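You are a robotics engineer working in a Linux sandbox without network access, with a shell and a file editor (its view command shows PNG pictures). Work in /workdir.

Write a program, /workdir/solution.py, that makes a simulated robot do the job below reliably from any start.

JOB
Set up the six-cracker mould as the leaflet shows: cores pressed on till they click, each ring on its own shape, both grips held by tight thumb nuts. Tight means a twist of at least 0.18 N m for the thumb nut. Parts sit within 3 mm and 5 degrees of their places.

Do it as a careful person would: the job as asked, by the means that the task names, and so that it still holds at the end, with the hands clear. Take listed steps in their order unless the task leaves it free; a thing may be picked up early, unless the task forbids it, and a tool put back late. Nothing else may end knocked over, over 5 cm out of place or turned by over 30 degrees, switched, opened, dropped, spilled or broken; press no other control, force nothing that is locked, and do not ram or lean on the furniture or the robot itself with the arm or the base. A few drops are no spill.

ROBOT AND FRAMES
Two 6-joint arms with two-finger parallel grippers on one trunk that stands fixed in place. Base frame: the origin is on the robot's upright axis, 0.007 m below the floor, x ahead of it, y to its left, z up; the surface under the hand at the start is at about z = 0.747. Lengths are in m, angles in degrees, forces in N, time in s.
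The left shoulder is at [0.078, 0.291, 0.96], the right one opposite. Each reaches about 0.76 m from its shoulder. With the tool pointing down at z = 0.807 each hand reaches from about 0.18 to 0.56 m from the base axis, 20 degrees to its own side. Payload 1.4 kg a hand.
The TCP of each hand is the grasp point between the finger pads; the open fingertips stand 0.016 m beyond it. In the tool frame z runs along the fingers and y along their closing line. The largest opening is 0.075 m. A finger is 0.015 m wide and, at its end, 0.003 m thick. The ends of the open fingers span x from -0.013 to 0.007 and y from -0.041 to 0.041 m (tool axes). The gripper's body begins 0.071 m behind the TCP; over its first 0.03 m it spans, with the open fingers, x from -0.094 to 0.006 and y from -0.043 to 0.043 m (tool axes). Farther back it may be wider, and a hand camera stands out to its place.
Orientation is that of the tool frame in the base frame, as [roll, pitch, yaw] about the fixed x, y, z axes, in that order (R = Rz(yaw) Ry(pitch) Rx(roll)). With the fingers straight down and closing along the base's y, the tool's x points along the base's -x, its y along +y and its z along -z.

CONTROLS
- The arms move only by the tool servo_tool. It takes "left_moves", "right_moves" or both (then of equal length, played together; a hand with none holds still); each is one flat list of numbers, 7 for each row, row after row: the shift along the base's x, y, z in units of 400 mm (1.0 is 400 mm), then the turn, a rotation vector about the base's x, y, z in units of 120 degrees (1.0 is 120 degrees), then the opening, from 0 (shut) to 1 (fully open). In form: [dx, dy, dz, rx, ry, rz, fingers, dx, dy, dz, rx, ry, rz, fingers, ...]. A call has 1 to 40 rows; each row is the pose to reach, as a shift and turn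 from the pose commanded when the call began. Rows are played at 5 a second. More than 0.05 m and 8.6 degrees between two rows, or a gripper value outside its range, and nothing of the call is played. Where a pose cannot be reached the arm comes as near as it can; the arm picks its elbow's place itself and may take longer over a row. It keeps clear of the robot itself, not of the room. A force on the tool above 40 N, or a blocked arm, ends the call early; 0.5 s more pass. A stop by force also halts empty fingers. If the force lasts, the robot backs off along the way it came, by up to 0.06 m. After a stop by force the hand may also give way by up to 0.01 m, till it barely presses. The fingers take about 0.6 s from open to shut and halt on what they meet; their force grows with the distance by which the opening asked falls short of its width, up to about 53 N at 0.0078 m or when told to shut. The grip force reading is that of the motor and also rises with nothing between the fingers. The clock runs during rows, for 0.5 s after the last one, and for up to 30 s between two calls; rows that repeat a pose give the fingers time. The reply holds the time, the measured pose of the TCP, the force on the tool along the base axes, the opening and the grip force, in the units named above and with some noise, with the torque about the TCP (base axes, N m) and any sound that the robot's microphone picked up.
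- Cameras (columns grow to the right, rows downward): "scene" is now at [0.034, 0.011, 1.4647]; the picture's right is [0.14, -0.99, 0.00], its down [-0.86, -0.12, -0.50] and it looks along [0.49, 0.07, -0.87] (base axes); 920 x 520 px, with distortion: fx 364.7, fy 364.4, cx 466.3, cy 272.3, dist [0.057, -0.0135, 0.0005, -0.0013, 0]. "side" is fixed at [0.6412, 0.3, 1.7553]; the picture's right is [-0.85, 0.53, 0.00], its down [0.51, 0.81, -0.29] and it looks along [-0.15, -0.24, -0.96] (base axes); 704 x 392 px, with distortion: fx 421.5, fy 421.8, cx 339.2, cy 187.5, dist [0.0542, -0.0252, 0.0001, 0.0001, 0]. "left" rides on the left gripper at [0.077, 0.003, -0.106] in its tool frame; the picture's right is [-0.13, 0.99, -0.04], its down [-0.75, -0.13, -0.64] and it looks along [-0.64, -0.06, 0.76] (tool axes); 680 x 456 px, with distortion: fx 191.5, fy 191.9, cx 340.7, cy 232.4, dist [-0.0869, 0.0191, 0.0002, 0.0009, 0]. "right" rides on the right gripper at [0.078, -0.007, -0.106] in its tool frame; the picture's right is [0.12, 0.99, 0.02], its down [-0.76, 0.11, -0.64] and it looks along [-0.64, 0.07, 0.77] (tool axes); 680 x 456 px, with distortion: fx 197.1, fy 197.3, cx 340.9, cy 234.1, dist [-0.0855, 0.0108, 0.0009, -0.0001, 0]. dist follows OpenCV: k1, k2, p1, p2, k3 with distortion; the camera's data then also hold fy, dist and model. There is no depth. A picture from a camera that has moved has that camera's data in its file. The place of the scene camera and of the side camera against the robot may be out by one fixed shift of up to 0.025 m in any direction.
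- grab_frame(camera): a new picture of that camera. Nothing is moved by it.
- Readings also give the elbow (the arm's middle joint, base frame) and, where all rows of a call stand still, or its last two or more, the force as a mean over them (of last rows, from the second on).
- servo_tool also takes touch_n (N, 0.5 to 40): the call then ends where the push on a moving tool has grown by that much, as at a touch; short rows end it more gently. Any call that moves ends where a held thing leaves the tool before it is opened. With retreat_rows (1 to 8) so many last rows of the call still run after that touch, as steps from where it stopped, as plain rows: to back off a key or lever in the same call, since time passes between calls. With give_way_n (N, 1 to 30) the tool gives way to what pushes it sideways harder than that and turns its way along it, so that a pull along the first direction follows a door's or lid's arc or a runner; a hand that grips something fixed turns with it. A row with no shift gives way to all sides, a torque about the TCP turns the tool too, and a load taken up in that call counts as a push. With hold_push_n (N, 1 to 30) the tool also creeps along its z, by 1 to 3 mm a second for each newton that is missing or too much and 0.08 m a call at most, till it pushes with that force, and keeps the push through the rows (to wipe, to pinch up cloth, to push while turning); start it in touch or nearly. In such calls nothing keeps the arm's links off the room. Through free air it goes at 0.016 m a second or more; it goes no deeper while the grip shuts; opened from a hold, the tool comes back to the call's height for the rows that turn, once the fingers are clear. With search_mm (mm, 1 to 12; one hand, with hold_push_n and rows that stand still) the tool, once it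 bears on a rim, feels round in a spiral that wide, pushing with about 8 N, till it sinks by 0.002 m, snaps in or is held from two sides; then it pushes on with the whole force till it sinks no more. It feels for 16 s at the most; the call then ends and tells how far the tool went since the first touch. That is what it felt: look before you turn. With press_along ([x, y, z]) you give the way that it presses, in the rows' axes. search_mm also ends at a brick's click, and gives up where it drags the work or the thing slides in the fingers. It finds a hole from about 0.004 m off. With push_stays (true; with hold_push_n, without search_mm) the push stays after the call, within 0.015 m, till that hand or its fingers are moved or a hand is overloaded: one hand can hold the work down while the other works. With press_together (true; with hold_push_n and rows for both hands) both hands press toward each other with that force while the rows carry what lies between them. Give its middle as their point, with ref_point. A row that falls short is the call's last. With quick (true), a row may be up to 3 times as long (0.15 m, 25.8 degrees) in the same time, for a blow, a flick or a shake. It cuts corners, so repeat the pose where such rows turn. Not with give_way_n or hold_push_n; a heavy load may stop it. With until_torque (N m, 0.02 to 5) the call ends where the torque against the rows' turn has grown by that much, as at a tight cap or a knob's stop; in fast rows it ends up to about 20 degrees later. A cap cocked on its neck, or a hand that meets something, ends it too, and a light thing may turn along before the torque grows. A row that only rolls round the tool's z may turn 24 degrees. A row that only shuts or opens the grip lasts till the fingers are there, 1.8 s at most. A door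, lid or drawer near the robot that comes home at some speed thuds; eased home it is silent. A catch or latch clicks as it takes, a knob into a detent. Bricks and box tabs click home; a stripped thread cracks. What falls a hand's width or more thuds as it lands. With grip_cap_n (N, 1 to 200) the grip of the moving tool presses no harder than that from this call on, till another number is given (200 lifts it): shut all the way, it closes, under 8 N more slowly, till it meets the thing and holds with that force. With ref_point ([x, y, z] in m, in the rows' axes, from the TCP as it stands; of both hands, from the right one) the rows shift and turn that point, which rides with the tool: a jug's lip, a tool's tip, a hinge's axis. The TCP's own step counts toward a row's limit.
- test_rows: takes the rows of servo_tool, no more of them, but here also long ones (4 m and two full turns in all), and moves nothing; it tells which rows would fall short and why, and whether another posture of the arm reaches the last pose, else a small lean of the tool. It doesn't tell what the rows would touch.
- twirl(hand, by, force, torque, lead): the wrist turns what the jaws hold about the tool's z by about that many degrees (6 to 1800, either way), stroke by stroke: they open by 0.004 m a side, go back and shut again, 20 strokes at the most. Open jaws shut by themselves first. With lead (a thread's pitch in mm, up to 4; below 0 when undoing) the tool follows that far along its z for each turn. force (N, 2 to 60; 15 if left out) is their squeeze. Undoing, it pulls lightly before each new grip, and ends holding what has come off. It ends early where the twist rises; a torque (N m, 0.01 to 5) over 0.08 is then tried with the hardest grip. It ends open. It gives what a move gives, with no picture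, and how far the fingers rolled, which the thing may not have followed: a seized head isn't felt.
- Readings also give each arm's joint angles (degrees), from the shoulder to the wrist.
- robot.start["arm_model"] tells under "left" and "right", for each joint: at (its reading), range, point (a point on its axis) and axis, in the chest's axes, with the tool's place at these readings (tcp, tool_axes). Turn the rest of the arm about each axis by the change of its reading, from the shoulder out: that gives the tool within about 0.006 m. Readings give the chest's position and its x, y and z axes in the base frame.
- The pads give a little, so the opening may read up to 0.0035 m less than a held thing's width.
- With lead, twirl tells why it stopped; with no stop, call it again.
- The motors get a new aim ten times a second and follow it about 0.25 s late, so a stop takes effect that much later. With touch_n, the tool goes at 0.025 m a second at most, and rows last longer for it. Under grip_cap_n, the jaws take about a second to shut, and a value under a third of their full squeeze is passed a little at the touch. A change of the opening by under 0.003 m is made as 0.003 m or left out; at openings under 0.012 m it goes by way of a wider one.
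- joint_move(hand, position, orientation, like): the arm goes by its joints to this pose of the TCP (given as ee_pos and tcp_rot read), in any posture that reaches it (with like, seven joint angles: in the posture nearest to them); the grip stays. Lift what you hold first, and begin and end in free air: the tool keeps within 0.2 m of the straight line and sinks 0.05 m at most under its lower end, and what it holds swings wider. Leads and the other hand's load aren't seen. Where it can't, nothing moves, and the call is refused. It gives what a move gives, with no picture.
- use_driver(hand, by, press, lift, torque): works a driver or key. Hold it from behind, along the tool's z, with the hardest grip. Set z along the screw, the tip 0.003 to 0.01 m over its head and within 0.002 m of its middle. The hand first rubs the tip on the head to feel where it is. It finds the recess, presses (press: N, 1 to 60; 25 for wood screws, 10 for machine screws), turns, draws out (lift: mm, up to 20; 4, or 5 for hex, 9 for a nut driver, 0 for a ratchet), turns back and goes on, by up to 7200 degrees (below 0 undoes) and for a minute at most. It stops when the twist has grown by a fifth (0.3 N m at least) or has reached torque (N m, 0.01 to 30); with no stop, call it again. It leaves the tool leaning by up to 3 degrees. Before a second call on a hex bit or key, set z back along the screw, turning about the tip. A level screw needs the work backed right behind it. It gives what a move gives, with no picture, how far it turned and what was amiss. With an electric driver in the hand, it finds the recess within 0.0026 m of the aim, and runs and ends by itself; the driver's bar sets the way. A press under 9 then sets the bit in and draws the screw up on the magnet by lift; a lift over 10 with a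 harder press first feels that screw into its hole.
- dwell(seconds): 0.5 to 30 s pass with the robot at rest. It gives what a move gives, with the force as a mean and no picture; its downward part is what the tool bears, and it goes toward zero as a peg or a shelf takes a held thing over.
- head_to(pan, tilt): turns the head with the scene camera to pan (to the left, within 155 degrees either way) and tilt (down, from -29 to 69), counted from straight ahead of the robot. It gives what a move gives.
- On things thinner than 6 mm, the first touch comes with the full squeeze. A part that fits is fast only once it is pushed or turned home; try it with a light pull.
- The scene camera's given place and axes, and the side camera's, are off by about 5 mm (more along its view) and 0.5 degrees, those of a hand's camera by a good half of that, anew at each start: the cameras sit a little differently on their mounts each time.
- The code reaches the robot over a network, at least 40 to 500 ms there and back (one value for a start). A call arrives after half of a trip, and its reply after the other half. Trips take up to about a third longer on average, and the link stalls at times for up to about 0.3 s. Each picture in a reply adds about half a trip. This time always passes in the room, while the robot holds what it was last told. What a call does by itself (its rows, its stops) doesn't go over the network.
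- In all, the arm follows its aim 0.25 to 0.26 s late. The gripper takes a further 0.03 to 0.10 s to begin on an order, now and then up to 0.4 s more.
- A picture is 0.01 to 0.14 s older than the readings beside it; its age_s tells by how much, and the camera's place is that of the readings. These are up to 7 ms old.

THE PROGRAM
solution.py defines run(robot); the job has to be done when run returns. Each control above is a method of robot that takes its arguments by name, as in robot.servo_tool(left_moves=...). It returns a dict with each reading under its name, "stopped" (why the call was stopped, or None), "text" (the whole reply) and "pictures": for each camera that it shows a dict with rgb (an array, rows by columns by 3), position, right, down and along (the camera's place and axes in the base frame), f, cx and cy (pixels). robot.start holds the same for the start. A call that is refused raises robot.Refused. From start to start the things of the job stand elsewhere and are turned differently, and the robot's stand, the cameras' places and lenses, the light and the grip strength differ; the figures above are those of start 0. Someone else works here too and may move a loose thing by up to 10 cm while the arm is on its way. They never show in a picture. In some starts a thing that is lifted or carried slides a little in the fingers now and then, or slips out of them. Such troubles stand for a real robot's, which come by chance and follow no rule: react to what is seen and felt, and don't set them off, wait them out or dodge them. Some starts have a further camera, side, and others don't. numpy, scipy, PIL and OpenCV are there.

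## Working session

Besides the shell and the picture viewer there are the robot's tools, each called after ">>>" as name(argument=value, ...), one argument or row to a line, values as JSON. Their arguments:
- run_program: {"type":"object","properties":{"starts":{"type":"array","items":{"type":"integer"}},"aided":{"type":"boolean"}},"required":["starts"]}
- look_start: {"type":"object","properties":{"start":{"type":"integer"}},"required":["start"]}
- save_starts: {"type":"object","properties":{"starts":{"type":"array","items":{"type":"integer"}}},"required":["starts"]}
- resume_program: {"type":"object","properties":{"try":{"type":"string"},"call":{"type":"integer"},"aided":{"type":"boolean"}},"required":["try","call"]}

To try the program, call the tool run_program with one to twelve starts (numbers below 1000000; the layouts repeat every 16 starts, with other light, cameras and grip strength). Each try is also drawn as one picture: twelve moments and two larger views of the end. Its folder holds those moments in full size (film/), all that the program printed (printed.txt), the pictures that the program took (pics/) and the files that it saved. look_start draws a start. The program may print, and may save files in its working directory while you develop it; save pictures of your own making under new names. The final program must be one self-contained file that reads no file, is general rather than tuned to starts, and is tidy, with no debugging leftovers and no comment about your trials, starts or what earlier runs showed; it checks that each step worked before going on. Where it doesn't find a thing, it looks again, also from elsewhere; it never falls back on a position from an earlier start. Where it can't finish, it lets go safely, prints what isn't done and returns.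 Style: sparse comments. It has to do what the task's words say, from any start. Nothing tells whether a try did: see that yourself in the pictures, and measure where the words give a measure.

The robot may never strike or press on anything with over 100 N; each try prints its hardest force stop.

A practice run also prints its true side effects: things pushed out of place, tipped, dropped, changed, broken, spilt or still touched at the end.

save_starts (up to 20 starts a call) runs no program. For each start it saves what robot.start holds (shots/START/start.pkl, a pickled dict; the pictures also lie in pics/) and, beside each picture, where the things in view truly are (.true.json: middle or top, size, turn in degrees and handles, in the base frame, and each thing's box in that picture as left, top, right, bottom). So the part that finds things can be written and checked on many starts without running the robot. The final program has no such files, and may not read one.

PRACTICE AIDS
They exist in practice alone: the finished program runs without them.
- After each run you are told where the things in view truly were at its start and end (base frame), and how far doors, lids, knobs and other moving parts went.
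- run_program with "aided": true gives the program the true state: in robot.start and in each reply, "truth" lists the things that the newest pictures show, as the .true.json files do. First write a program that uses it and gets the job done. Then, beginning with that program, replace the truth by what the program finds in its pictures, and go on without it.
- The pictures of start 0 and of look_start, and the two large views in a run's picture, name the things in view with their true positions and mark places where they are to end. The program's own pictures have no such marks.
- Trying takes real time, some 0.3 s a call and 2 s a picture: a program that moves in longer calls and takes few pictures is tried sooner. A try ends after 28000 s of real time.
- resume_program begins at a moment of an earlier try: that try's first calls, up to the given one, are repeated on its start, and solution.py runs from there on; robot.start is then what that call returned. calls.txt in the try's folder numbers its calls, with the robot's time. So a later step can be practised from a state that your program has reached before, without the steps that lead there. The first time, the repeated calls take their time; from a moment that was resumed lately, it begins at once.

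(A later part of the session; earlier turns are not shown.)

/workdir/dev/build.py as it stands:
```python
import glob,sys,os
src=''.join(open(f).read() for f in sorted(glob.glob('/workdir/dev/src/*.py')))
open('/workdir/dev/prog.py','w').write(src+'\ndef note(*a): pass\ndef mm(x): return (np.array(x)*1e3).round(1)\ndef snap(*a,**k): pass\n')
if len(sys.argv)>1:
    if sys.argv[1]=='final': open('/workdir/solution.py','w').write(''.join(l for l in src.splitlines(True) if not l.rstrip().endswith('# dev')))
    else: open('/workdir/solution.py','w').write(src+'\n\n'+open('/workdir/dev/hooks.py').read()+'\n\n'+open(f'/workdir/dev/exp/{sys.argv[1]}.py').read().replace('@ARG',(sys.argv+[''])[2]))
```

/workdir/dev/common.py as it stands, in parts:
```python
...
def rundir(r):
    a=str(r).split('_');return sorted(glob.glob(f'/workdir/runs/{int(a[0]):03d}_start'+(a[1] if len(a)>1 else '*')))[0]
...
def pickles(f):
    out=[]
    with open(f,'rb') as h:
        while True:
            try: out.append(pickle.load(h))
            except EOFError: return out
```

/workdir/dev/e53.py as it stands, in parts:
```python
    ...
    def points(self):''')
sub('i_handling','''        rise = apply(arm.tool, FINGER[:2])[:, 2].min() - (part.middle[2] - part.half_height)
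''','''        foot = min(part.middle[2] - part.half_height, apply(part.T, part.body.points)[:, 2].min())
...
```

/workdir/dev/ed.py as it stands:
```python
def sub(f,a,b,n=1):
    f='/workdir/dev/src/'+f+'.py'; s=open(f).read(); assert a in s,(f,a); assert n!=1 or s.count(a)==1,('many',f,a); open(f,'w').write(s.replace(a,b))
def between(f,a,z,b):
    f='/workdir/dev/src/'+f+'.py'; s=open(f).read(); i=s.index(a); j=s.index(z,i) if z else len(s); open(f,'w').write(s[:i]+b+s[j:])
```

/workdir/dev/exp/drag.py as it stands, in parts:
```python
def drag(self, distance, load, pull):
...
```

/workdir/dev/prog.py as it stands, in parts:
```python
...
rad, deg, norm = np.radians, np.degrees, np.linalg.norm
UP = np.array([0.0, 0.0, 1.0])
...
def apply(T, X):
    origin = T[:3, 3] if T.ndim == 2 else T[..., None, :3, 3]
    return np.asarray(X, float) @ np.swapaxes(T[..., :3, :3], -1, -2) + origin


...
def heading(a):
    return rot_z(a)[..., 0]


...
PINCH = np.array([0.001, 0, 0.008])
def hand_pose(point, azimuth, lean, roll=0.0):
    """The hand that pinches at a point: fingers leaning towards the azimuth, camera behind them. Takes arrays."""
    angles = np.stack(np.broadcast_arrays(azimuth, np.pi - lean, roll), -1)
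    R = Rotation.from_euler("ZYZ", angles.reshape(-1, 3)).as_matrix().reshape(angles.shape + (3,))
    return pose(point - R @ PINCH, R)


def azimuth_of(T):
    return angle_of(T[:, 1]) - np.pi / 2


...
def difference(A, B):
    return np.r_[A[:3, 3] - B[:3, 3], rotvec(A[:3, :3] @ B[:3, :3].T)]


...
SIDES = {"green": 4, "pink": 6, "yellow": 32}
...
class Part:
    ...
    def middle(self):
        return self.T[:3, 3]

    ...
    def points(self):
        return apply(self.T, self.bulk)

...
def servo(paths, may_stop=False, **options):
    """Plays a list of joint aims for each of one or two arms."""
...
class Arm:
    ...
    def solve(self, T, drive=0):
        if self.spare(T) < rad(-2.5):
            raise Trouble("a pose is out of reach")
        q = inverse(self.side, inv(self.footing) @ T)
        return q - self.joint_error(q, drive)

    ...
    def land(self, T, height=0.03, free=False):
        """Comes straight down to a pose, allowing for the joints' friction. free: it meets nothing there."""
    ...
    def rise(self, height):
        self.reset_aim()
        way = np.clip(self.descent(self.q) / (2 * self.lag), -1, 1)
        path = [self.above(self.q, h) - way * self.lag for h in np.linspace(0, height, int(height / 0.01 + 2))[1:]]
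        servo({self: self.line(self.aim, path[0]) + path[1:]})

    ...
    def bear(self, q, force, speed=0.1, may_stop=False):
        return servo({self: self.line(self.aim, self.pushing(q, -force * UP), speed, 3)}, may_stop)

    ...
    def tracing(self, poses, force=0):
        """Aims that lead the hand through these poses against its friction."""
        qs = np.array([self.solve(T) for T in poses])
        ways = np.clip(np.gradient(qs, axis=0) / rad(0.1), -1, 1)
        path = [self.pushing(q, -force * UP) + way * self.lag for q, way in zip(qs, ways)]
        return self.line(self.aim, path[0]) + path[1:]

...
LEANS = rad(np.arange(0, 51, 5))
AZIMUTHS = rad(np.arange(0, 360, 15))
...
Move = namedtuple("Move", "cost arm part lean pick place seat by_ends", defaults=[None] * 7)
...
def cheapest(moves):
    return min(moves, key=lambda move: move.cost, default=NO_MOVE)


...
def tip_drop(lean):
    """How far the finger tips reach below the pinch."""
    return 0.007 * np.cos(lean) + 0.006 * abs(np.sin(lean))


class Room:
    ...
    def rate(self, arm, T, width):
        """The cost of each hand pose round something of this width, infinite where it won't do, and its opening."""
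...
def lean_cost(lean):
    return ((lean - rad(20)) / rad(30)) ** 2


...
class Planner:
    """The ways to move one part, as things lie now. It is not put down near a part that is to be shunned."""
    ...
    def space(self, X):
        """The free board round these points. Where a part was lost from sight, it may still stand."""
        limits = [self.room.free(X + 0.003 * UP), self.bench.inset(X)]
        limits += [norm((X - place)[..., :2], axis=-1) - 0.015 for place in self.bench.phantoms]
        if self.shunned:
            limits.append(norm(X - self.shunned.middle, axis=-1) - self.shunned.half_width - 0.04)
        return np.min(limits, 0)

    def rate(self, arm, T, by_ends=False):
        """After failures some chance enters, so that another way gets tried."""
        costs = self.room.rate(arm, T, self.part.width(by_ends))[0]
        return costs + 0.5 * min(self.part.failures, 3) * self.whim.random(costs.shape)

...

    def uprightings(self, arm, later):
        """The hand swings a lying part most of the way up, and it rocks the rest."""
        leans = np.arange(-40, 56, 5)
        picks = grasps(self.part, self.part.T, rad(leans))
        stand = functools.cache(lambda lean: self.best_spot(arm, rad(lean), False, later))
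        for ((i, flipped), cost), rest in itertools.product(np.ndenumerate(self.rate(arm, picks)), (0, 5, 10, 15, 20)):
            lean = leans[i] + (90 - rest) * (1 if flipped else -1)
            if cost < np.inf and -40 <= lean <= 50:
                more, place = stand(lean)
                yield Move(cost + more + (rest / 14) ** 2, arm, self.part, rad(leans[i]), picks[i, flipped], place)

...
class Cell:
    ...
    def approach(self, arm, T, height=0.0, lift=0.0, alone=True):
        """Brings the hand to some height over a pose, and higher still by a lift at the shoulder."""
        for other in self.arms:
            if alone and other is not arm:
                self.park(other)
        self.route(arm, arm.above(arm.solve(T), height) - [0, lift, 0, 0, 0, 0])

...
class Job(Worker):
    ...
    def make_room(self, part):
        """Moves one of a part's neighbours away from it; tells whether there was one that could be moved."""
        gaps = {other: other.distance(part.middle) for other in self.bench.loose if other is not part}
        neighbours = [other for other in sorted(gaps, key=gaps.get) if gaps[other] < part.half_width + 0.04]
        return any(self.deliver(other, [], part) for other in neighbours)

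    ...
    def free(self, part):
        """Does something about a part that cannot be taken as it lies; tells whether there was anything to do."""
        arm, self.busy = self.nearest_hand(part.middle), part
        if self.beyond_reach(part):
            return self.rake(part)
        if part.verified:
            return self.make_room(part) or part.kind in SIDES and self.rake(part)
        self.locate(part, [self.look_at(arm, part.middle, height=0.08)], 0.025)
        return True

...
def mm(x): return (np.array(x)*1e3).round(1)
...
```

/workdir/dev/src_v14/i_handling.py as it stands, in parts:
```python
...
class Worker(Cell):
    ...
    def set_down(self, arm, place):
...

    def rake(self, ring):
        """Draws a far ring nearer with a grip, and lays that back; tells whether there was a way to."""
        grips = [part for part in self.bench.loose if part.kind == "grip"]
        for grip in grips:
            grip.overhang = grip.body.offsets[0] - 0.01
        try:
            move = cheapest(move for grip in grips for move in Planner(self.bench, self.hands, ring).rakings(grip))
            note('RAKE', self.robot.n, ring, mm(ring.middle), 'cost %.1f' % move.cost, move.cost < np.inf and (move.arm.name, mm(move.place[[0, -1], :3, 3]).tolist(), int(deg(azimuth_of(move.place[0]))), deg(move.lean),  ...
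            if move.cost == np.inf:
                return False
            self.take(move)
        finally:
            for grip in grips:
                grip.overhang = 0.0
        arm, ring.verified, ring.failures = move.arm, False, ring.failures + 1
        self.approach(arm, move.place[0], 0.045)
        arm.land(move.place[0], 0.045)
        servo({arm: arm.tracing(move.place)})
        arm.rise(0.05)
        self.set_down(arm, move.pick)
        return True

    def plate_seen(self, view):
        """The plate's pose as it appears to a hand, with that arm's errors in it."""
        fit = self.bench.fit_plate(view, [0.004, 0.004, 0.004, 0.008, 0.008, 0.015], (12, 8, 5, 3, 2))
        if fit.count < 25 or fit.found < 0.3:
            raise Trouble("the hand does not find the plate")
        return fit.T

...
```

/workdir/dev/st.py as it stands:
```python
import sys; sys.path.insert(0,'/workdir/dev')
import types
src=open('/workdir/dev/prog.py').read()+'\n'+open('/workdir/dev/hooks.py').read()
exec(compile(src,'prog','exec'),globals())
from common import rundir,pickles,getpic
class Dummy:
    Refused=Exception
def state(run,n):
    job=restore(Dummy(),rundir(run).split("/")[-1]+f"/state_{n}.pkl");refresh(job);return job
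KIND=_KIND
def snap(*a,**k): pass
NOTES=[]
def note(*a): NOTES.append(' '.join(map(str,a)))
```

```bash
cd /workdir && cat > dev/x3.py <<'EOF'
from common import *
import sys
L=pickles(rundir(sys.argv[1])+'/log.pkl');last=None
for n,name,k,r in L:
    T=r.get('truth')
    if T and name=='grab_frame':
        g=sorted([t for t in T if 'grip' in t['name']],key=lambda t:t['centre'][1])
        if g and g[0]['centre'][1]<-0.15:
            c=np.array(g[0]['centre'])
            if last is None or np.linalg.norm(c-last)>.002: print(n,k['camera'],c,g[0].get('turn'),'prev pic',pn if last is not None else '')
            last=c;pn=n
print({t['name'] for n,name,k,r in L for t in r.get('truth') or []})
EOF
python3 dev/x3.py 47_184; grep -E "^MOVE" runs/047_start184/notes.txt | head -9 | cut -c1-170; cat dev/w1.py; python3 dev/w1.py 047
```

```text
5 scene [ 0.514 -0.244  0.763] None prev pic 
164 right [ 0.541 -0.219  0.763] None prev pic 161
199 scene [ 0.427 -0.21   0.763] None prev pic 186
{'six-sided ring', 'mould core', 'square ring', 'round ring', 'wooden grip', 'thumb nut'}
MOVE 67 core [402.6 -80.  754.9] tilt 90 cost 1.8 ('left', 50, -65, 'None', [498.3, 78.9, 775.6], -135, 35)
MOVE 90 core [421.4   0.7 754.5] tilt 93 cost 5.3 ('left', 40, -8, 'None', [544.6, 50.5, 771.1], -45, 40)
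MOVE 112 nut [426.9  58.9 755.9] tilt 45 cost 2.3 ('left', -20, -4, 'None', [506.5, 134.2, 771.6], 75, 19)
MOVE 137 core [ 434.3 -129.2  763.4] tilt 90 cost 2.2 ('right', -35, -260, 'None', [558.5, -402.9, 775.5], 0, 50)
MOVE 159 core [ 446.3 -305.   764.3] tilt 90 cost 5.3 ('right', 15, -99, 'None', [567.5, -339.3, 771.5], 15, 15)
MOVE 204 core [ 362.6 -129.8  769.6] tilt 0 cost 0.1 ('right', 20, 21, 'near middle core', [496.2, -138.7, 798.9], 25, 20)
MOVE 232 core [394.1  90.6 767.3] tilt 0 cost 0.2 ('right', 20, 49, 'near left core', [502.5, -63.1, 798.9], 25, 20)
MOVE 270 core [ 452.6 -395.5  767. ] tilt 0 cost 0.2 ('right', 20, -12, 'near right core', [489.8, -214.0, 798.9], 10, 20)
MOVE 306 core [ 381.5 -250.8  763.5] tilt 90 cost 2.6 ('left', 45, -86, 'None', [385.1, 72.0, 775.1], -149, 39)
# plate and board shift between first and last overview of unaided runs
import sys,glob,json,runpy,numpy as np,cv2
G=runpy.run_path('/workdir/dev/final_v13.py');globals().update({k:v for k,v in G.items() if not k.startswith('__')})
def pic(f):
    p=json.load(open(f[:-4]+'.json'));p['rgb']=cv2.imread(f)[...,::-1];return p
tiles=[]
for d in sorted(glob.glob(f'/workdir/runs/{sys.argv[1]}_start*')):
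    F=sorted(glob.glob(d+'/pics/*_scene.png'),key=lambda f:int(f.split('/')[-1].split('_')[0]))
    last=pic(F[-1]);out=[]
    for f in F:
        p=pic(f)
        if norm(np.array(p['along'])-last['along'])>0.01: continue
        v=View(p,camera_pose(p),Palette());fit=find_plate(v,0.775,1,0.15)
        if fit and fit.share>0.6: break
    c=v.on_level(v.project(fit.T[:3,3]),0.775)[0];k=norm(c-v.eye)/norm(fit.T[:3,3]-v.eye)
    B=Bench(pose(c,rot_z(yaw_of(fit.T))),k);B.learn_colours([v]);B.find_board(v);B.survey(v);B.learn_colours([v]);P0,B0=B.plate,B.board;B.parts=[]
    for s in B.seats:
        s.part=Part(s.kind,k,B.plate@s.place);s.part.seat=s;s.done=True;B.parts.append(s.part)
    w=View(last,camera_pose(last),v.palette);B.track_plate(w);B.track_plate(w);B.fit_board(w)
    a,b=difference(B.plate,P0),difference(B.board,B0)
    print(d[-8:],f.split('/')[-1],'plate %.0f mm %.1f deg, board %.0f mm %.1f deg'%(1e3*norm(a[:2]),deg(a[5]),1e3*norm(b[:2]),deg(b[5])))
    u=w.project(B.plate[:3,3]).astype(int);t=cv2.resize(last['rgb'][u[1]-50:u[1]+50,u[0]-100:u[0]+100,::-1],None,fx=1.6,fy=1.6,interpolation=cv2.INTER_CUBIC);cv2.putText(t,d[-3:],(2,14),0,.5,(0,255,0));tiles.append(t)
tiles+=[0*tiles[0]]*(-len(tiles)%4)
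cv2.imwrite('/workdir/dev/t.png',np.vstack([np.hstack(tiles[i:i+4]) for i in range(0,len(tiles),4)]))
start150 069_scene.png plate 35 mm 0.2 deg, board 2 mm 0.3 deg
start152 071_scene.png plate 19 mm -0.8 deg, board 3 mm -0.4 deg
start168 070_scene.png plate 13 mm -0.2 deg, board 3 mm 0.1 deg
start184 070_scene.png plate 128 mm -0.8 deg, board 113 mm -0.6 deg
```

```bash
cd /workdir && for s in 152 168 184 150; do echo "== $s"; grep -E "MOVE [0-9]+ nut|locate nut|TROUBLE|DESYNC|gone|slide|drawn at|twists|END" runs/047_start$s/notes.txt | cut -c1-150; done; cat dev/exp/drag.py | head -40
```

```text
== 152
  locate nut [0.1 0.7 2.4] tilt 48 merit 0.78
MOVE 114 nut [427.5  58.  754.7] tilt 48 cost 2.4 ('left', -20, 6, 'None', [507.4, 132.9, 771.5], 59, 19)
  locate nut [ 0.4 -0.  -0.3] tilt 49 merit 0.93
  locate nut [-6.5 -0.4 -0. ] tilt 49 merit 0.32
  locate nut [ 2.3  1.  -1.4] tilt 52 merit 0.49
TROUBLE 165 a core is not where it was seen ['draw_board', '<genexpr>', 'deliver', 'inspect', 'locate']
slide -135.0 left 45.0 5.3 board [ 593.6 -144.1]
slide -135.0 right 45.0 5.3 board [ 593.6 -144.1]
  gone [-136.2    8.9   -6.3] [[8.3, -2.4, 6.0], [10.1, -1.7, 2.9]]
  locate nut [-0.3 -1.   2. ] tilt 0 merit 0.84
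MOVE 654 nut [ 321.9 -369.8  763.2] tilt 0 cost 0.3 ('right', 15, -13, 'right nut', [518.2, -281.7, 811.6], -5, 15)
  locate nut [ 0.  -0.  -0.1] tilt 0 merit 0.83
  locate nut [ 1.3 -0.1 -0.1] tilt 0 merit 0.79
  twists [0.   0.26 0.35] 0.08 []
  locate nut [ 0.6 -0.3 -0.4] tilt 0 merit 0.91
MOVE 798 nut [398.4 147.3 760.7] tilt 0 cost 0.2 ('left', 25, -25, 'left nut', [542.5, 3.8, 811.3], -35, 25)
  locate nut [ 0.1 -0.1 -0.1] tilt 0 merit 0.97
  locate nut [-1.9  0.9 -0.1] tilt 0 merit 0.76
  twists [0.   0.3  0.26 0.33] 0.07 []
slide 120.7 left 45.0 34.0 board [ 478.1 -135.8]
slide 120.7 right 45.0 34.3 board [ 478.1 -135.8]
  gone [113.8  -8.5  -0.3] [[-15.2, 6.4, 6.9], [-13.6, 0.8, 8.3]]
drawn at end 2.7
END calls 970 t 1994.7 real 2729 cpu 69 not done: []
== 168
  locate nut [0.  0.2 3.3] tilt 47 merit 0.71
MOVE 112 nut [426.5  57.8 755.8] tilt 47 cost 2.4 ('left', -20, 6, 'None', [507.3, 132.7, 771.7], 59, 19)
  locate nut [ 0.2  0.1 -0.4] tilt 46 merit 0.91
  locate nut [-4.4 -0.7 -0. ] tilt 46 merit 0.30
slide -135.0 left 45.0 5.1 board [ 593.2 -144.3]
slide -135.0 right 45.0 5.1 board [ 593.2 -144.3]
  gone [-132.2    8.7   -4. ] [[11.2, -3.3, 3.6], [11.3, -1.0, 4.4]]
  locate nut [-1.9 -1.5  1.7] tilt 0 merit 0.95
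MOVE 664 nut [ 321.1 -370.3  763. ] tilt 0 cost 0.3 ('right', 15, -23, 'right nut', [523.0, -281.4, 811.7], -4, 15)
  locate nut [-0. -0. -0.] tilt 0 merit 0.97
  locate nut [ 1.6  0.8 -0.1] tilt 0 merit 0.76
  twists [0.   0.1  0.15 0.23 0.29 0.48] 0.07 []
  locate nut [-0.7  0.4  0.8] tilt 0 merit 0.91
MOVE 794 nut [393.4 139.9 762.1] tilt 0 cost 0.2 ('left', 25, -30, 'left nut', [545.0, 4.2, 811.4], -34, 25)
  locate nut [ 0.  0. -0.] tilt 0 merit 0.96
  locate nut [-0.5 -0.7 -0. ] tilt 0 merit 0.65
  twists [0.   0.23 0.41] 0.07 []
slide 122.4 left 45.0 34.3 board [ 476.1 -135.3]
slide 122.4 right 45.0 34.3 board [ 476.1 -135.3]
  gone [115.1  -8.3  -3. ] [[-18.5, 9.3, 8.4], [-12.8, -0.4, 8.0]]
drawn at end 2.4
END calls 969 t 1765.9 real 2534 cpu 57 not done: []
== 184
  locate nut [-1.8 -0.   3.4] tilt 45 merit 0.76
MOVE 112 nut [426.9  58.9 755.9] tilt 45 cost 2.3 ('left', -20, -4, 'None', [506.5, 134.2, 771.6], 75, 19)
  locate nut [ 0.2 -0.2 -0.4] tilt 43 merit 0.93
  locate nut [ 3.3  0.4 -0.7] tilt 55 merit 0.73
slide -135.1 left 45.0 5.4 board [ 593.3 -142.5]
slide -135.1 right 45.0 5.1 board [ 593.3 -142.5]
  gone [-134.6    8.    -5.2] [[10.1, -3.2, 4.4], [10.7, -0.5, 2.4]]
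  DESYNC 308 [ 0.3  1.6 -2.2  0.9  0.1 -0.2]
TROUBLE 623 no part for the right grip can be had ['advance']
TROUBLE 627 no part for the right grip can be had ['advance']
TROUBLE 631 no part for the right grip can be had ['advance']
TROUBLE 635 no part for the right grip can be had ['advance']
TROUBLE 639 no part for the right grip can be had ['advance']
TROUBLE 643 no part for the right grip can be had ['advance']
TROUBLE 647 no part for the right grip can be had ['advance']
TROUBLE 651 no part for the right grip can be had ['advance']
TROUBLE 655 no part for the right grip can be had ['advance']
END calls 655 t 1108.8 real 1338 cpu 58 not done: ['right grip', 'left nut', 'right nut']
== 150
slide -110.1 left 45.0 5.3 board [568.4  44.4]
slide -110.1 right 45.0 5.2 board [568.4  44.4]
  gone [-108.1  -10.2   -4.6] [[9.5, -0.5, 4.1], [10.0, 2.4, 4.9]]
  locate nut [ 0.  -0.1 -0.1] tilt 0 merit 0.78
MOVE 503 nut [308.3 277.9 760. ] tilt 0 cost 0.5 ('left', 5, -2, 'left nut', [526.9, 184.3, 810.3], -9, 4)
  locate nut [ 0. -0. -0.] tilt 0 merit 0.75
  locate nut [ 0.1 -0.3 -0.1] tilt 0 merit 0.59
  twists [0.   0.25 0.32] 0.08 []
  locate nut [-0.4 -0.2 -0. ] tilt 0 merit 0.89
MOVE 652 nut [ 375.2 -210.6  760.1] tilt 0 cost 0.2 ('right', 20, 9, 'right nut', [552.5, -97.7, 810.1], 20, 20)
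  locate nut [ 0.1 -0.  -0. ] tilt 0 merit 0.87
  locate nut [ 2.4 -0.6 -0. ] tilt 0 merit 0.78
  locate nut [-0.9  1.8 -0.1] tilt 0 merit 0.65
  twists [0.   0.44 0.39] 0.09 []
slide 74.6 left 45.0 34.3 board [498.9  38.4]
slide 74.6 right 35.0 34.2 board [498.9  38.4]
  gone [68.6  6.1 -1.5] [[-12.1, 0.5, 7.6], [-11.1, -3.8, 7.5]]
drawn at end 1.8
END calls 826 t 1687.3 real 2414 cpu 53 not done: []
def drag(self, distance, load, pull):
    bench, way, holds = self.bench, self.bench.plate[:3, 0], {}
    b0, p0 = bench.board.copy(), bench.plate.copy()
    for arm, T, opening, width in list(self.plate_holds(distance)):
        arm.opening = opening
        self.approach(arm, T, 0.035, alone=False)
        holds[arm] = self.plate_seen(arm.look()) @ inv(bench.plate) @ T
        arm.land(holds[arm])
        if not arm.clasp(width):
            raise Trouble("the fingers did not close on the plate")
    for i in range(5):
        gone = np.array([(arm.tool - T)[:3, 3] @ way for arm, T in holds.items()])
        print(' gone', mm(gone), [self.robot.last[a.name + '_contact_force'] for a in holds], [float(mm((a.tool - T)[2, 3])) for a, T in holds.items()])
        if (distance - gone.mean()) * np.sign(distance) < 0.007: break
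        force = np.sign(distance) * (pull + 2.5 * i) * way - load * UP
        paths = {}
        for (arm, T), s0 in zip(holds.items(), gone):
            qs = [arm.solve(shifted(T, s * way)) for s in np.linspace(s0 if i == 0 else distance, distance, int(abs(distance) / 0.004) + 1 if i == 0 else 1)]
            qs = [q + arm.pinch_jacobian(q).T @ force / STIFFNESS for q in qs]
            paths[arm] = list(np.linspace(arm.aim, qs[0], 6)[1:]) + qs[1:]
        servo(paths)
    servo({arm: np.linspace(arm.aim, arm.q, 6) for arm in holds})
    bench.move_plate(shifted(bench.plate, np.mean([(arm.tool - T)[:3, 3] for arm, T in holds.items()], 0)))
    for arm in holds: self.let_go(arm)
    view = self.overview(); bench.track_plate(view); half = bench.board_half
    best = None
    bench.board = shifted(b0, 0.0)
    view.maps["wood"] = 1 - view.likeness("table")
    shape = [Prism("wood", 4, 2 * half[0], -bench.k * BOARD_THICKNESS, 0, length=2 * half[1])]
    shifts = np.linspace(-0.1, 1.2, 60)[:, None] * (bench.plate - p0)[:3, 3]
    sc = contrast(view, outline(view, shape, b0, [], 4), b0, shifts, 2.5)[0]
    bench.board = shifted(b0, shifts[sc.argmax()])
    bench.fit_board(view)
    for p in bench.loose: p.T = bench.board @ inv(b0) @ p.T
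    bench.survey(view)
    snap(view, [(p.shape, p.T) for p in bench.loose] + [(shape, bench.board)], 'survey', 200)
    print('load', load, 'pull', pull, 'plate', mm(difference(bench.plate, p0))[[0, 1, 5]], 'board', mm(difference(bench.board, b0))[[0, 1, 5]])
def run(robot):
    robot = Logged(robot, pics=True); opt = eval("""@ARG""")
    job = restore(robot, opt['state']); refresh(job)
```

```bash
cd /workdir && grep -n "class Prism" -A34 dev/src/b_vision.py && grep -n "^def hand_pose" -A12 dev/src/a_geometry.py && grep -n "^def mesh\|^def shifted\|^def heading\|^def apply" -A5 dev/src/a_geometry.py && grep -n "^PINCH\|^TOOL" dev/src/*.py; cat dev/n2.py
```

```text
5:class Prism:
6-    """Upright prism over a convex outline. It is hollow if it has a wall, and its top edge may be bevelled."""
7-
8-    def __init__(self, colour, sides, width, low, high, wall=0.0, length=None, centre=(0, 0), turn=0.0, bevel=0.0):
9-        self.colour, self.low, self.high, self.wall = colour, low, high, wall
10-        angles = turn + 2 * np.pi * np.arange(sides) / sides
11-        self.normals = n = np.c_[np.cos(angles), np.sin(angles), np.zeros(sides)]
12-        half = np.full(sides, width / 2)
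13-        half[1::2] = (length or width) / 2
14-        self.offsets = half + n[:, :2] @ centre
15-        self.centre = np.array([*centre, (low + high) / 2])
16-        profile = [(0, low), (0, high - bevel)] + [(bevel, high)] * bool(bevel)
17-        profile += [(wall, high), (wall, low)] * bool(wall)
18-        self.rims = [self.corners(self.offsets - inset) + z * UP for inset, z in profile]
19-        self.faces = [-UP, n] + [n + UP] * bool(bevel) + [UP] + [-n, -UP] * bool(wall)
20-        self.points = np.vstack([self.rims[0], self.rims[0] + (high - low) * UP])
21-        self.radius = norm(self.points - self.centre, axis=1).max()
22-
23-    def filled(self, d=(0, 0, 0)):
24-        return Prism(self.colour, len(self.normals), 2 * self.offsets[0], self.low + d[2], self.high + d[2], 0.0,
25-                     2 * self.offsets[1], d[:2], angle_of(self.normals[0]))
26-
27-    def corners(self, offsets):
28-        a, b = np.roll(self.normals, 1, 0), self.normals
29-        da, db = np.roll(offsets, 1), offsets
30-        det = a[:, 0] * b[:, 1] - a[:, 1] * b[:, 0]
31-        return np.c_[(da * b[:, 1] - db * a[:, 1]) / det, (db * a[:, 0] - da * b[:, 0]) / det, 0 * det]
32-
33-    def silhouette(self, eye, step):
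34-        """Points along the outline seen from eye, and the outward direction across the line of sight."""
35-        foot, n = self.rims[0], self.normals
36-        facing = n @ eye > self.offsets
37-        edge = (facing != np.roll(facing, 1)) & (self.high > self.low)
38-        starts, ends, outs = [foot[edge]], [self.rims[1][edge]], [(n + np.roll(n, 1, 0))[edge]]
39-        for rim, face, next_face in zip(self.rims, self.faces, self.faces[1:]):
88:def hand_pose(point, azimuth, lean, roll=0.0):
89-    """The hand that pinches at a point: fingers leaning towards the azimuth, camera behind them. Takes arrays."""
90-    angles = np.stack(np.broadcast_arrays(azimuth, np.pi - lean, roll), -1)
91-    R = Rotation.from_euler("ZYZ", angles.reshape(-1, 3)).as_matrix().reshape(angles.shape + (3,))
92-    return pose(point - R @ PINCH, R)
93-
94-
95-def azimuth_of(T):
96-    return angle_of(T[:, 1]) - np.pi / 2
97-
98-
99-# ---------------------------------------------------------------- arm kinematics
100-
52:def apply(T, X):
53-    origin = T[:3, 3] if T.ndim == 2 else T[..., None, :3, 3]
54-    return np.asarray(X, float) @ np.swapaxes(T[..., :3, :3], -1, -2) + origin
55-
56-
57:def shifted(T, d):
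58-    return pose(T[..., :3, 3] + d, T[..., :3, :3])
59-
60-
61-def wrap(a, period=2 * np.pi):
62-    return (a + period / 2) % period - period / 2
--
65:def heading(a):
66-    return rot_z(a)[..., 0]
67-
68-
69:def mesh(*axes):
70-    return [values.ravel() for values in np.meshgrid(*axes)]
71-
72-
73-def angle_of(v):
74-    return np.arctan2(v[1], v[0])
dev/src/a_geometry.py:85:PINCH = np.array([0.001, 0, 0.008])
dev/src/a_geometry.py:104:TOOL = np.array([0.044, 0, 0.1663])
# logic simulator: n2.py bench:seed ...  (v = verbose)
from st import *
import st,pickle,time,io
def foot(X): return cv2.convexHull((X[:,:2]*1000).astype(np.float32))[:,0]/1000
def overlap(A,B):
    best=None
    for P in (A,B):
        e=np.roll(P,-1,0)-P;n=np.c_[e[:,1],-e[:,0]];n/=norm(n,axis=1,keepdims=True)+1e-12;n=np.vstack([n,-n])
        d=(A@n.T).max(0)-(B@n.T).min(0);i=d.argmin()
        if d[i]<=0: return None
        if best is None or d[i]<best[0]: best=(d[i],n[i])
    return best
class Sim(Job):
    skip=0
    def __init__(s,n,seed):
        D=pickle.load(open(f'/workdir/dev/ds/bench_{n}.pkl','rb'));s.rng=r=np.random.default_rng(seed*100+n)
        Job.__init__(s,type('R',(),dict(start=dict(D['start'],pictures=dict.fromkeys(('left','right'),dict(position=[0,0,0],right=[1,0,0],down=[0,1,0],along=[0,0,1]))),n=0,Refused=KeyError))());B=s.bench=Bench(D['plate'],D['k'])
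        B.board,B.board_half,B.corner,B.clutter=D['board'],np.minimum(D['half'],[1,.325]),D['corner'],D['clutter'].astype(float).round(4);B.parts=[Part(k,B.k,T) for k,T in D['parts']]
        for p in B.parts:
            if B.inset(p.middle)>.002 and (p.lying or tilt_of(p.T)<.1): p.settle(B.board[2,3])
        X=np.dstack([np.moveaxis(np.indices((MAP_SIZE,MAP_SIZE)),0,-1)*MAP_CELL+B.corner[:2],np.zeros((MAP_SIZE,MAP_SIZE))])
        for p in B.parts: B.clutter[(abs(B.clutter-B.table-.025)<.003)&(apply(inv(B.board),X)[...,0]>B.board_half[0])&(norm((X-p.middle)[...,:2],axis=-1)<p.body.radius+.065)]=B.clutter.min()
        s.hands=[a for a in s.arms if a.distance(B.plate[:3,3])<.8];B.home,B.strip=B.board,.04;s.log=[];s.when=r.integers(0,14) if seed else -1
        for a in s.arms: a.mount=pose([0.077,0,-0.106])
        for a,e in zip(s.arms,D.get('errors',[])): a.errors=e.copy()
        if seed:
            for a in s.arms if 'errors' not in D else []:
                a.errors[3:6]=rad(r.normal(0,2.6,3));a.errors[24:27]=(forward(a.side,a.q)-a.true_pose(a.q))[:3,3]
            for p in B.parts:
                if p.kind=='core':
                    R=rot_z(r.uniform(0,6.3))@rot_y(np.pi/2) if r.random()<.72 else rot_x(np.pi*(r.random()<.1))
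                    s.shift(p,0.008,R)
    def shift(s,p,d,R):
        B,old=s.bench,p.T
        for _ in range(40):
            p.T=pose(old[:3,3]+d*heading(s.rng.uniform(0,6.3)),R);ins=B.inset(p.middle);p.T[2,3]=B.level(p.middle)+(p.half_width if p.lying else p.half_height)
            if ins<-.025 or (ins<0 and B.inset(p.points).max()>0) or ins<.03 and p.kind=='grip': continue
            if not any(overlap(foot(X),foot(p.points)) for X in [o.points for o in B.loose if o is not p]+[apply(B.plate,plate_shape(B.k)[0].points)]): return
        p.T=old
    def survey(s):
        s.robot.n+=1
        if s.robot.n==s.when:
            kind=[t for t in s.bench.seats if not t.part][0].kind;c=[p for p in s.bench.loose if p.kind==kind];p=c[s.rng.integers(len(c))]
            s.shift(p,s.rng.uniform(.03,.07),rot_z(s.rng.normal(0,.5))@p.T[:3,:3]);p.verified=False
    def sweep(s): pass
    def recover(s):
        for a in s.arms: a.held=None
    def look_at(s,*a,**k): return None
    def locate(s,p,*a): p.verified=True
    def inspect(s,p): p.inspected=p.verified=True
    def take(s,m):
        T,o=s.regrasp(m);m.arm.held,m.arm.hold=m.part,inv(T)@m.part.T;m.part.verified=True
        room=Room(s.bench,m.part).clearance(T,hand_points(m.arm,o))
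        s.log.append(f"{m.part.kind[0].upper() if m.seat else m.part.kind[0]}{'r'*(m.part.kind=='grip')}{'e'*bool(m.by_ends)}{m.cost:.0f}"+(f'@{deg(m.lean):.0f}' if m.seat and m.lean>rad(41 if m.part.kind!='nut' else 31) else '')+'!'*bool(room<.0025))
    def set_down(s,arm,place):
        p=arm.held;p.T=shifted(place@arm.hold,s.rng.normal(0,.002,3));p.settle(s.bench.board[2,3]);arm.held=None
    def rake(s,p):
        M=[]
        for g in [q for q in s.bench.loose if q.kind=='grip']: g.overhang=g.body.offsets[0]-.01;M+=list(Planner(s.bench,s.hands,p).rakings(g));g.overhang=0
        m=cheapest(M);s.log.append(f'RAKE{m.cost:.1f}/{sum(x.cost<99 for x in M)}of{len(M)}')
        if m.cost==np.inf: return False
        d=m.arm.distance(p.middle);p.failures+=1;p.T=shifted(p.T,.7*(m.place[-1]-m.place[0])[:3,3]);p.settle(s.bench.level(p.middle));p.verified=False;s.log.append(f'{d:.3f}>{m.arm.distance(p.middle):.3f}@{deg(m.lean):.0f}>{180-deg(tilt_of(m.place[0])):.0f}');return True
    def put_in(s,m):
        m.seat.part,m.part.seat,m.seat.done,m.arm.held=m.part,m.seat,m.seat.kind!='nut',None;m.part.T=s.bench.plate@m.seat.place
    def tighten(s,seat):
        a,l,az=Planner(s.bench,s.hands,seat.part).stroke(apply(s.bench.plate,seat.place[:3,3]+seat.part.pinch-.003*UP));seat.done=True;s.log.append(f't{deg(l):.0f}/{len(az)*7-7}')
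    def slide_board(s,d):
        B=s.bench;s.log.append(f'slide{d*1e3:.0f}')
        for a,T,*_ in s.plate_holds(d): a.solve(shifted(T,d*B.plate[:3,0]))
        s.log+=['BRINK-'+p.kind for p in B.loose if B.on_brink(p.middle,p.lying)]
        B.move_plate(shifted(B.plate,.93*d*B.plate[:3,0]));B.move_plate(shifted(B.plate,.05*d*B.plate[:3,0]))
        for p in B.loose:
            if B.inset(p.middle)<0: p.settle(B.table)
    def picture(s):
        B=s.bench;h=B.relief();im=cv2.applyColorMap(np.clip((h-B.table)/.05*255,0,255).astype(np.uint8),cv2.COLORMAP_TURBO)[::-1,::-1]
        return np.ascontiguousarray(im[170:530,90:610])
st.save=lambda *a:None
def go(n,seed,v=False):
    t=time.time();s=Sim(n,seed);NOTES.clear();s.first=s.picture()
    try:
        with contextlib.redirect_stdout(io.StringIO()):
            s.assemble()
        r='ok'
    except Trouble as e: r='FAIL '+str(e)
    print(f'{n}:{seed}',r,f'{time.time()-t:.0f}s',sum(x.startswith('TROUBLE') for x in NOTES) or '',' '.join(x for x in s.log if not (len(x)<4 and x[0].isupper() and x[-1] in '012')),flush=True)
    if v: print('\n'.join(x[:170] for x in NOTES[-v:]))
    return s
if __name__=='__main__':
    st.MOST_SETBACKS=3;v=[int(a[1:]) for a in sys.argv[1:] if a[0]=='v'];S=[go(*map(int,a.split(':')),v and v[0]) for a in sys.argv[1:] if ':' in a]
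    if v: cv2.imwrite('/workdir/dev/t.png',np.vstack([np.hstack([s.first,s.picture()]) for s in S[:4]]))
```

```bash
cd /workdir && cat > dev/e71.py <<'EOF'
from ed import *
sub('g_plan','''    def uprightings(self, arm, later):''','''    def draggings(self):
        """Ways to slide the part to where it has most room, with shut fingers on it or in it. Their place is a path."""
        part, hollow = self.part, self.part.kind in SIDES
        foot = np.vstack(np.linspace(part.points, np.roll(part.points, 1, 0), 9))
        foot[:, 2] = self.bench.board[2, 3]
        way = max(heading(AZIMUTHS), key=lambda way: sum(self.space(foot + s * way).min() for s in (0.015, 0.035)))
        steps = np.arange(0, 0.035 + 0.02 * hollow, 0.003)[:, None] * way
        top = np.r_[part.middle[:2], part.points[:, 2].max() - 0.008 * hollow]
        for arm, lean in itertools.product(self.hands, LEANS[::2]):
            paths = hand_pose(top + tip_drop(lean) * UP + steps, AZIMUTHS[:, None], lean)
            costs = self.room.rate(arm, paths, 0.0)[0].max(1) + lean_cost(lean + rad(10))
            costs += 0.3 * part.failures * self.whim.random(costs.shape)
            yield Move(costs.min(), arm, part, lean, None, paths[costs.argmin()])

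    def uprightings(self, arm, later):''')
sub('i_handling','''    def plate_seen(self, view):''','''    def drag(self, part):
        """Slides a part away from what hems it in; tells whether there was a way to."""
        move = cheapest(Planner(self.bench, self.hands, part).draggings())
        note('DRAG', self.robot.n, part, mm(part.middle), 'cost %.1f' % move.cost, move.cost < np.inf and (move.arm.name, mm(move.place[[0, -1], :3, 3]).tolist(), int(deg(azimuth_of(move.place[0]))), deg(move.lean)))  # dev
        if move.cost == np.inf:
            return False
        move.arm.opening = 0.0
        self.sweep_along(move, part, 4)
        return True

    def plate_seen(self, view):''')
sub('i_handling','''        arm, ring.verified, ring.failures = move.arm, False, ring.failures + 1
        self.approach(arm, move.place[0], 0.045)
        arm.land(move.place[0], 0.045)
        servo({arm: arm.tracing(move.place)})
        arm.rise(0.05)
        self.set_down(arm, move.pick)
''','''        self.sweep_along(move, ring, 0)
        self.set_down(move.arm, move.pick)
''')
sub('i_handling','''    def rake(self, ring):''','''    def sweep_along(self, move, part, force):
        """Comes down on a loose part and takes it along the move's path, bearing on it with this force."""
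        arm, part.failures, part.verified, part.inspected = move.arm, part.failures + 1, False, not part.small
        self.approach(arm, move.place[0], 0.045)
        arm.land(move.place[0], 0.045)
        if force:
            arm.bear(arm.solve(move.place[0]), force)
        note('  borne', mm(difference(arm.tool, move.place[0])[:3]), self.robot.last[arm.name + '_contact_force'])  # dev
        servo({arm: arm.tracing(move.place, force)})
        note('  swept', mm(difference(arm.tool, move.place[-1])[:3]), self.robot.last[arm.name + '_contact_force'])  # dev
        arm.rise(0.05)

    def rake(self, ring):''')
sub('j_job','''            return self.make_room(part) or part.kind in SIDES and self.rake(part)
''','''            return self.make_room(part) or part.kind in SIDES and self.rake(part) or self.drag(part)
''')
EOF
python3 dev/e71.py && sed -i 's/sweep_along/slide_part/g' dev/src/i_handling.py && python3 dev/build.py && cat > dev/x4.py <<'EOF'
from st import *
job=state('47_184',627);B=job.bench
for g in B.loose:
    for m in sorted(Planner(B,job.hands,g).draggings(),key=lambda m:m.cost)[:3]:
        print(g,'%.2f'%m.cost,m.arm.name,deg(m.lean),deg(azimuth_of(m.place[0])).round(),mm(apply(m.place[[0,-1]],[PINCH])[:,0]).tolist())
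EOF
python3 dev/x4.py; python3 dev/build.py full "{'limit':500,'troubles':3,'state':'047_start184/state_627.pkl','do':'only(2)'}"
```

```text
grip 0.05 right 10.0 -240.0 [[425.9, -209.8, 781.2], [394.0, -201.2, 781.2]]
grip 0.12 right 20.0 30.0 [[425.9, -209.8, 781.9], [394.0, -201.2, 781.9]]
grip 0.16 right 0.0 75.0 [[425.9, -209.8, 780.3], [394.0, -201.2, 780.3]]
nut 0.00 right 10.0 0.0 [[325.4, -370.2, 776.5], [357.2, -361.6, 776.5]]
nut 0.11 right 20.0 75.0 [[325.4, -370.2, 777.2], [357.2, -361.6, 777.2]]
nut 0.11 right 0.0 0.0 [[325.4, -370.2, 775.6], [357.2, -361.6, 775.6]]
nut 0.00 left 10.0 0.0 [[393.8, 142.5, 776.5], [402.3, 110.6, 776.5]]
nut 0.11 left 20.0 0.0 [[393.8, 142.5, 777.2], [402.3, 110.6, 777.2]]
nut 0.11 left 0.0 0.0 [[393.8, 142.5, 775.6], [402.3, 110.6, 775.6]]
```

>>> resume_program(
  try="047_start184",
  call=627,
  aided=true,
)

```text
start 184: the program ran to its end; ended at 1127 s after 28 calls; force stops 0; side effects: none; picture: runs/048_start184/film.png
truly, at the start (base frame, m): round ring middle [0.728, 0.065, 0.763], turned -46.0 degrees; six-sided ring middle [0.63, -0.36, 0.763], turned -85.0 degrees; square ring middle [0.581, 0.121, 0.763], turned 152.0 degrees; round ring middle [0.508, -0.363, 0.763], turned 65.0 degrees; six-sided ring middle [0.653, 0.072, 0.763], turned 95.0 degrees; square ring middle [0.694, -0.394, 0.763], turned 58.0 degrees; wooden grip middle [0.515, -0.062, 0.763], turned 98.0 degrees; wooden grip middle [0.514, -0.244, 0.763], turned 91.0 degrees; mould core middle [0.421, -0.003, 0.753], turned -99.0 degrees; mould core middle [0.405, -0.082, 0.753], turned 113.0 degrees; mould core middle [0.435, -0.131, 0.762], turned 28.0 degrees; mould core middle [0.478, -0.139, 0.766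], turned 131.0 degrees; mould core middle [0.481, -0.26, 0.762], turned 22.0 degrees; mould core middle [0.45, -0.307, 0.762], turned 28.0 degrees; thumb nut middle [0.427, 0.056, 0.754], turned -147.0 degrees; thumb nut middle [0.44, -0.378, 0.761], turned -8.0 degrees
truly, at the end (base frame, m): round ring middle [0.504, -0.061, 0.779], turned -81.0 degrees; six-sided ring middle [0.498, -0.138, 0.779], turned -95.0 degrees; square ring middle [0.581, -0.068, 0.779], turned 85.0 degrees; round ring middle [0.568, -0.219, 0.779], turned 85.0 degrees; six-sided ring middle [0.575, -0.144, 0.779], turned 25.0 degrees; square ring middle [0.491, -0.213, 0.779], turned 85.0 degrees; wooden grip middle [0.548, 0.001, 0.779], turned 175.0 degrees; wooden grip middle [0.524, -0.282, 0.779], turned -5.0 degrees; mould core middle [0.582, -0.069, 0.788], turned 88.0 degrees; mould core middle [0.504, -0.062, 0.788], turned -169.0 degrees; mould core middle [0.492, -0.213, 0.788], turned -136.0 degrees; mould core middle [0.498, -0.137, 0.788], turned 131.0 degrees; mould core middle [0.575, -0.144, 0.788], turned -73.0 degrees; mould core middle [0.569, -0.219, 0.788], turned -163.0 degrees; thumb nut middle [0.396, 0.143, 0.761], turned -81.0 degrees; thumb nut middle [0.327, -0.37, 0.761], turned -8.0 degrees
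                                                                                                                                                              ~~^~~
ZeroDivisionError: division by zero
```

```bash
cd /workdir && cut -c1-190 runs/048_start184/notes.txt | head -24; grep -B6 -m1 "^slide" runs/047_start150/notes.txt | cut -c1-100; for d in runs/04[0127]_*; do s=${d##*start}; echo "$d L$((s%16)) $(grep -m1 '^slide' $d/notes.txt | cut -d' ' -f2,4) $(grep '^slide [0-9]' $d/notes.txt | head -1| cut -d' ' -f2) $(grep -m1 gone $d/notes.txt)"; done 2>/dev/null | sort -k2,2V | grep gone
```

```text
plate [0.1 0.  0.  0.  0.  0.9] 0.83
STATE 629 6 6 1 0
MOVE 629 grip [ 425.9 -209.8  763.6] tilt 0 cost inf False
DRAG 629 grip [ 425.9 -209.8  763.6] cost 0.1 ('right', [[426.1, -210.1, 789.3], [394.2, -201.6, 789.3]], -240, np.float64(10.0))
  borne [-0.4  1.5 -1.2] [1.9, 0.2, 3.5]
  swept [ 7.5 -0.6 -1. ] [3.1, -0.2, 0.8]
plate [-0.1 -0.   0.   0.   0.  -0.8] 0.83
STATE 637 6 6 1 0
MOVE 637 grip [ 414.6 -207.1  763.7] tilt 0 cost 1.4 ('right', 10, 88, 'right grip', [523.8, -282.5, 789.3], -4, 9)
  align 1 [0. 3. 0.]
  locate grip [-0.  0. -0.] tilt 0 merit 0.97
  locate grip [-0.3  0.2 -0.8] tilt 0 merit 0.96
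  landed [1.  0.2 2.6] opening 43.0
  held [ 0.  0. -0.] [ 0.  -0.5 -0.1] merit 0.99 gap -0.8
  held [ 0.   0.  -0.1] [ 0.  -0.1  0.1] merit 0.87 gap -0.8
  plate seen [ 0.4 -0.1  0.2 -0.6 -5.1  0.1]
  held [-0. -0. -0.] [ 0.  0. -0.] merit 0.89 gap -0.8
  peck 651 grip [-0.2 -0.2  0.3] aimed 0.0 drift [0. 0.] moved [-0.3  0.7] motor [-0.4  0.6  0. ]
  confirm 655 right grip [ 0.1  0.1 -0.5] tilt 0.1 merit 0.95
Traceback (most recent call last):
  File "solution.py", line 2562, in run
    st = opt['state']; job = restore(robot, st[start] if isinstance(st, dict) else st); refresh(job); exec(opt.get('do', ''), dict(globals(), job=job, B=job.bench, only=lambda i: (job.work(l
                                                                                                      ~~~~^^^^^^^^^^^^^^^^^^^^^^^^^^^^^^^^^^^^^^^^^^^^^^^^^^^^^^^^^^^^^^^^^^^^^^^^^^^^^^^^^^^^
  File "<string>", line 1, in <module>
  held [-0.1  0.1  0.5] [ 0.  0. -0.] merit 0.67 gap -1.2
plate [ 0.  -0.  -0.  -0.   0.   0.6] 0.99
STATE 132 0 0 0 0
  at plate [-1.4  0.5 -1.3]
slide -110.1 left 45.0 5.3 board [568.4  44.4]
runs/040_start97 L1 -125.1 45.0 95.7   gone [-122.8  -14.1   -4.3] [[11.7, 0.0, 1.7], [11.5, 2.0, 3.8]]
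runs/041_start113 L1 -125.1 45.0 92.1   gone [-123.5  -13.7   -4.7] [[9.8, -0.3, 4.8], [9.8, 1.8, 4.4]]
runs/040_start99 L3 -55.0 45.0 31.1   gone [-56.3  -6.6  -5.3] [[9.2, -0.2, 5.0], [7.7, 1.6, 4.5]]
runs/042_start131 L3 -54.9 45.0 42.1   gone [-56.5  -7.6  -4.1] [[6.5, 0.2, 5.8], [8.8, 2.3, 3.6]]
runs/040_start101 L5 -135.1 45.0 112.0   gone [-133.3    0.    -4.7] [[12.6, -0.4, 0.2], [10.4, 1.4, 5.5]]
runs/042_start133 L5 -135.1 45.0 108.6   gone [-131.3    0.6   -3.9] [[12.8, -0.1, 1.6], [10.5, 2.4, 4.5]]
runs/041_start118 L6 -110.0 45.0 61.6   gone [-109.2  -10.7   -5.2] [[8.2, 0.0, 4.4], [11.2, 1.5, 3.3]]
runs/047_start150 L6 -110.1 45.0 74.6   gone [-108.1  -10.2   -4.6] [[9.5, -0.5, 4.1], [10.0, 2.4, 4.9]]
runs/040_start103 L7 -75.0 45.0 58.4   gone [-75.3  -7.6  -5.5] [[10.8, 0.8, 3.5], [10.4, 3.0, 2.7]]
runs/041_start119 L7 -75.0 45.0 60.7   gone [-76.   -8.   -4.8] [[9.4, -0.9, 4.5], [7.8, 1.4, 6.5]]
runs/042_start135 L7 -75.0 45.0 57.7   gone [-74.8  -7.9  -4.8] [[7.7, 0.6, 6.1], [9.1, 1.5, 4.3]]
runs/041_start120 L8 -135.1 45.0 108.6   gone [-136.3    8.9   -5.5] [[9.5, -3.1, 5.6], [9.8, -1.5, 4.2]]
runs/042_start136 L8 -135.1 45.0 105.6   gone [-134.1    8.6   -3.4] [[9.9, -2.3, 5.7], [9.3, -0.4, 3.9]]
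runs/047_start152 L8 -135.0 45.0 120.7   gone [-136.2    8.9   -6.3] [[8.3, -2.4, 6.0], [10.1, -1.7, 2.9]]
runs/047_start168 L8 -135.0 45.0 122.4   gone [-132.2    8.7   -4. ] [[11.2, -3.3, 3.6], [11.3, -1.0, 4.4]]
runs/047_start184 L8 -135.1 45.0    gone [-134.6    8.    -5.2] [[10.1, -3.2, 4.4], [10.7, -0.5, 2.4]]
runs/040_start105 L9 -100.0 45.0 66.4   gone [-99.1   3.9  -5.2] [[10.2, -1.6, 3.0], [10.4, 0.3, 4.0]]
runs/041_start121 L9 -100.0 45.0 75.2   gone [-98.2   4.   -6.2] [[12.3, -0.7, 0.3], [11.6, 0.3, 3.3]]
runs/042_start137 L9 -100.1 45.0 65.1   gone [-97.7   4.2  -6. ] [[11.7, -1.1, 1.1], [11.1, 0.5, 2.5]]
runs/040_start106 L10 -115.0 45.0 92.1   gone [-112.    12.2   -3. ] [[11.5, -2.3, 3.7], [8.8, -1.6, 5.0]]
runs/041_start122 L10 -115.0 45.0 92.1   gone [-113.5   10.5   -4.7] [[10.8, -3.1, 2.9], [9.4, 0.2, 4.8]]
runs/041_start123 L11 -125.0 45.0 95.2   gone [-124.8  -29.    -6.7] [[8.5, 1.3, 4.6], [9.5, 3.4, 4.4]]
runs/041_start124 L12 -115.0 45.0 90.5   gone [-113.4   15.    -3.9] [[10.8, -2.7, 3.7], [8.3, -2.2, 4.2]]
runs/042_start140 L12 -115.1 45.0 89.7   gone [-113.4   15.5   -4. ] [[10.3, -2.3, 4.8], [8.5, -2.2, 4.3]]
runs/040_start109 L13 -65.0 45.0 46.8   gone [-62.    6.5  -4.5] [[9.6, -1.0, 5.6], [8.0, 0.2, 4.4]]
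runs/042_start141 L13 -65.0 45.0 48.2   gone [-66.2   5.9  -4.6] [[11.5, -4.6, 4.6], [6.5, 0.7, 8.6]]
runs/040_start110 L14 -135.0 45.0    gone [-129.9  -16.    -3.7] [[11.1, 0.1, 3.7], [11.3, 2.8, 3.1]]
runs/041_start126 L14 -135.0 45.0 112.7   gone [-132.2  -16.    -3.7] [[9.4, 1.6, 5.0], [10.5, 2.5, 3.3]]
runs/042_start142 L14 -135.0 45.0 112.1   gone [-131.6  -15.6   -5.1] [[9.8, 1.1, 3.1], [11.6, 2.2, 3.3]]
runs/040_start111 L15 -135.1 45.0 103.7   gone [-130.9   -2.8   -3.4] [[13.2, -1.2, 2.0], [9.7, -0.1, 3.1]]
runs/042_start143 L15 -135.0 45.0 98.1   gone [-132.2   -3.1   -4.3] [[12.2, -0.7, 1.5], [10.7, 2.2, 2.6]]
```

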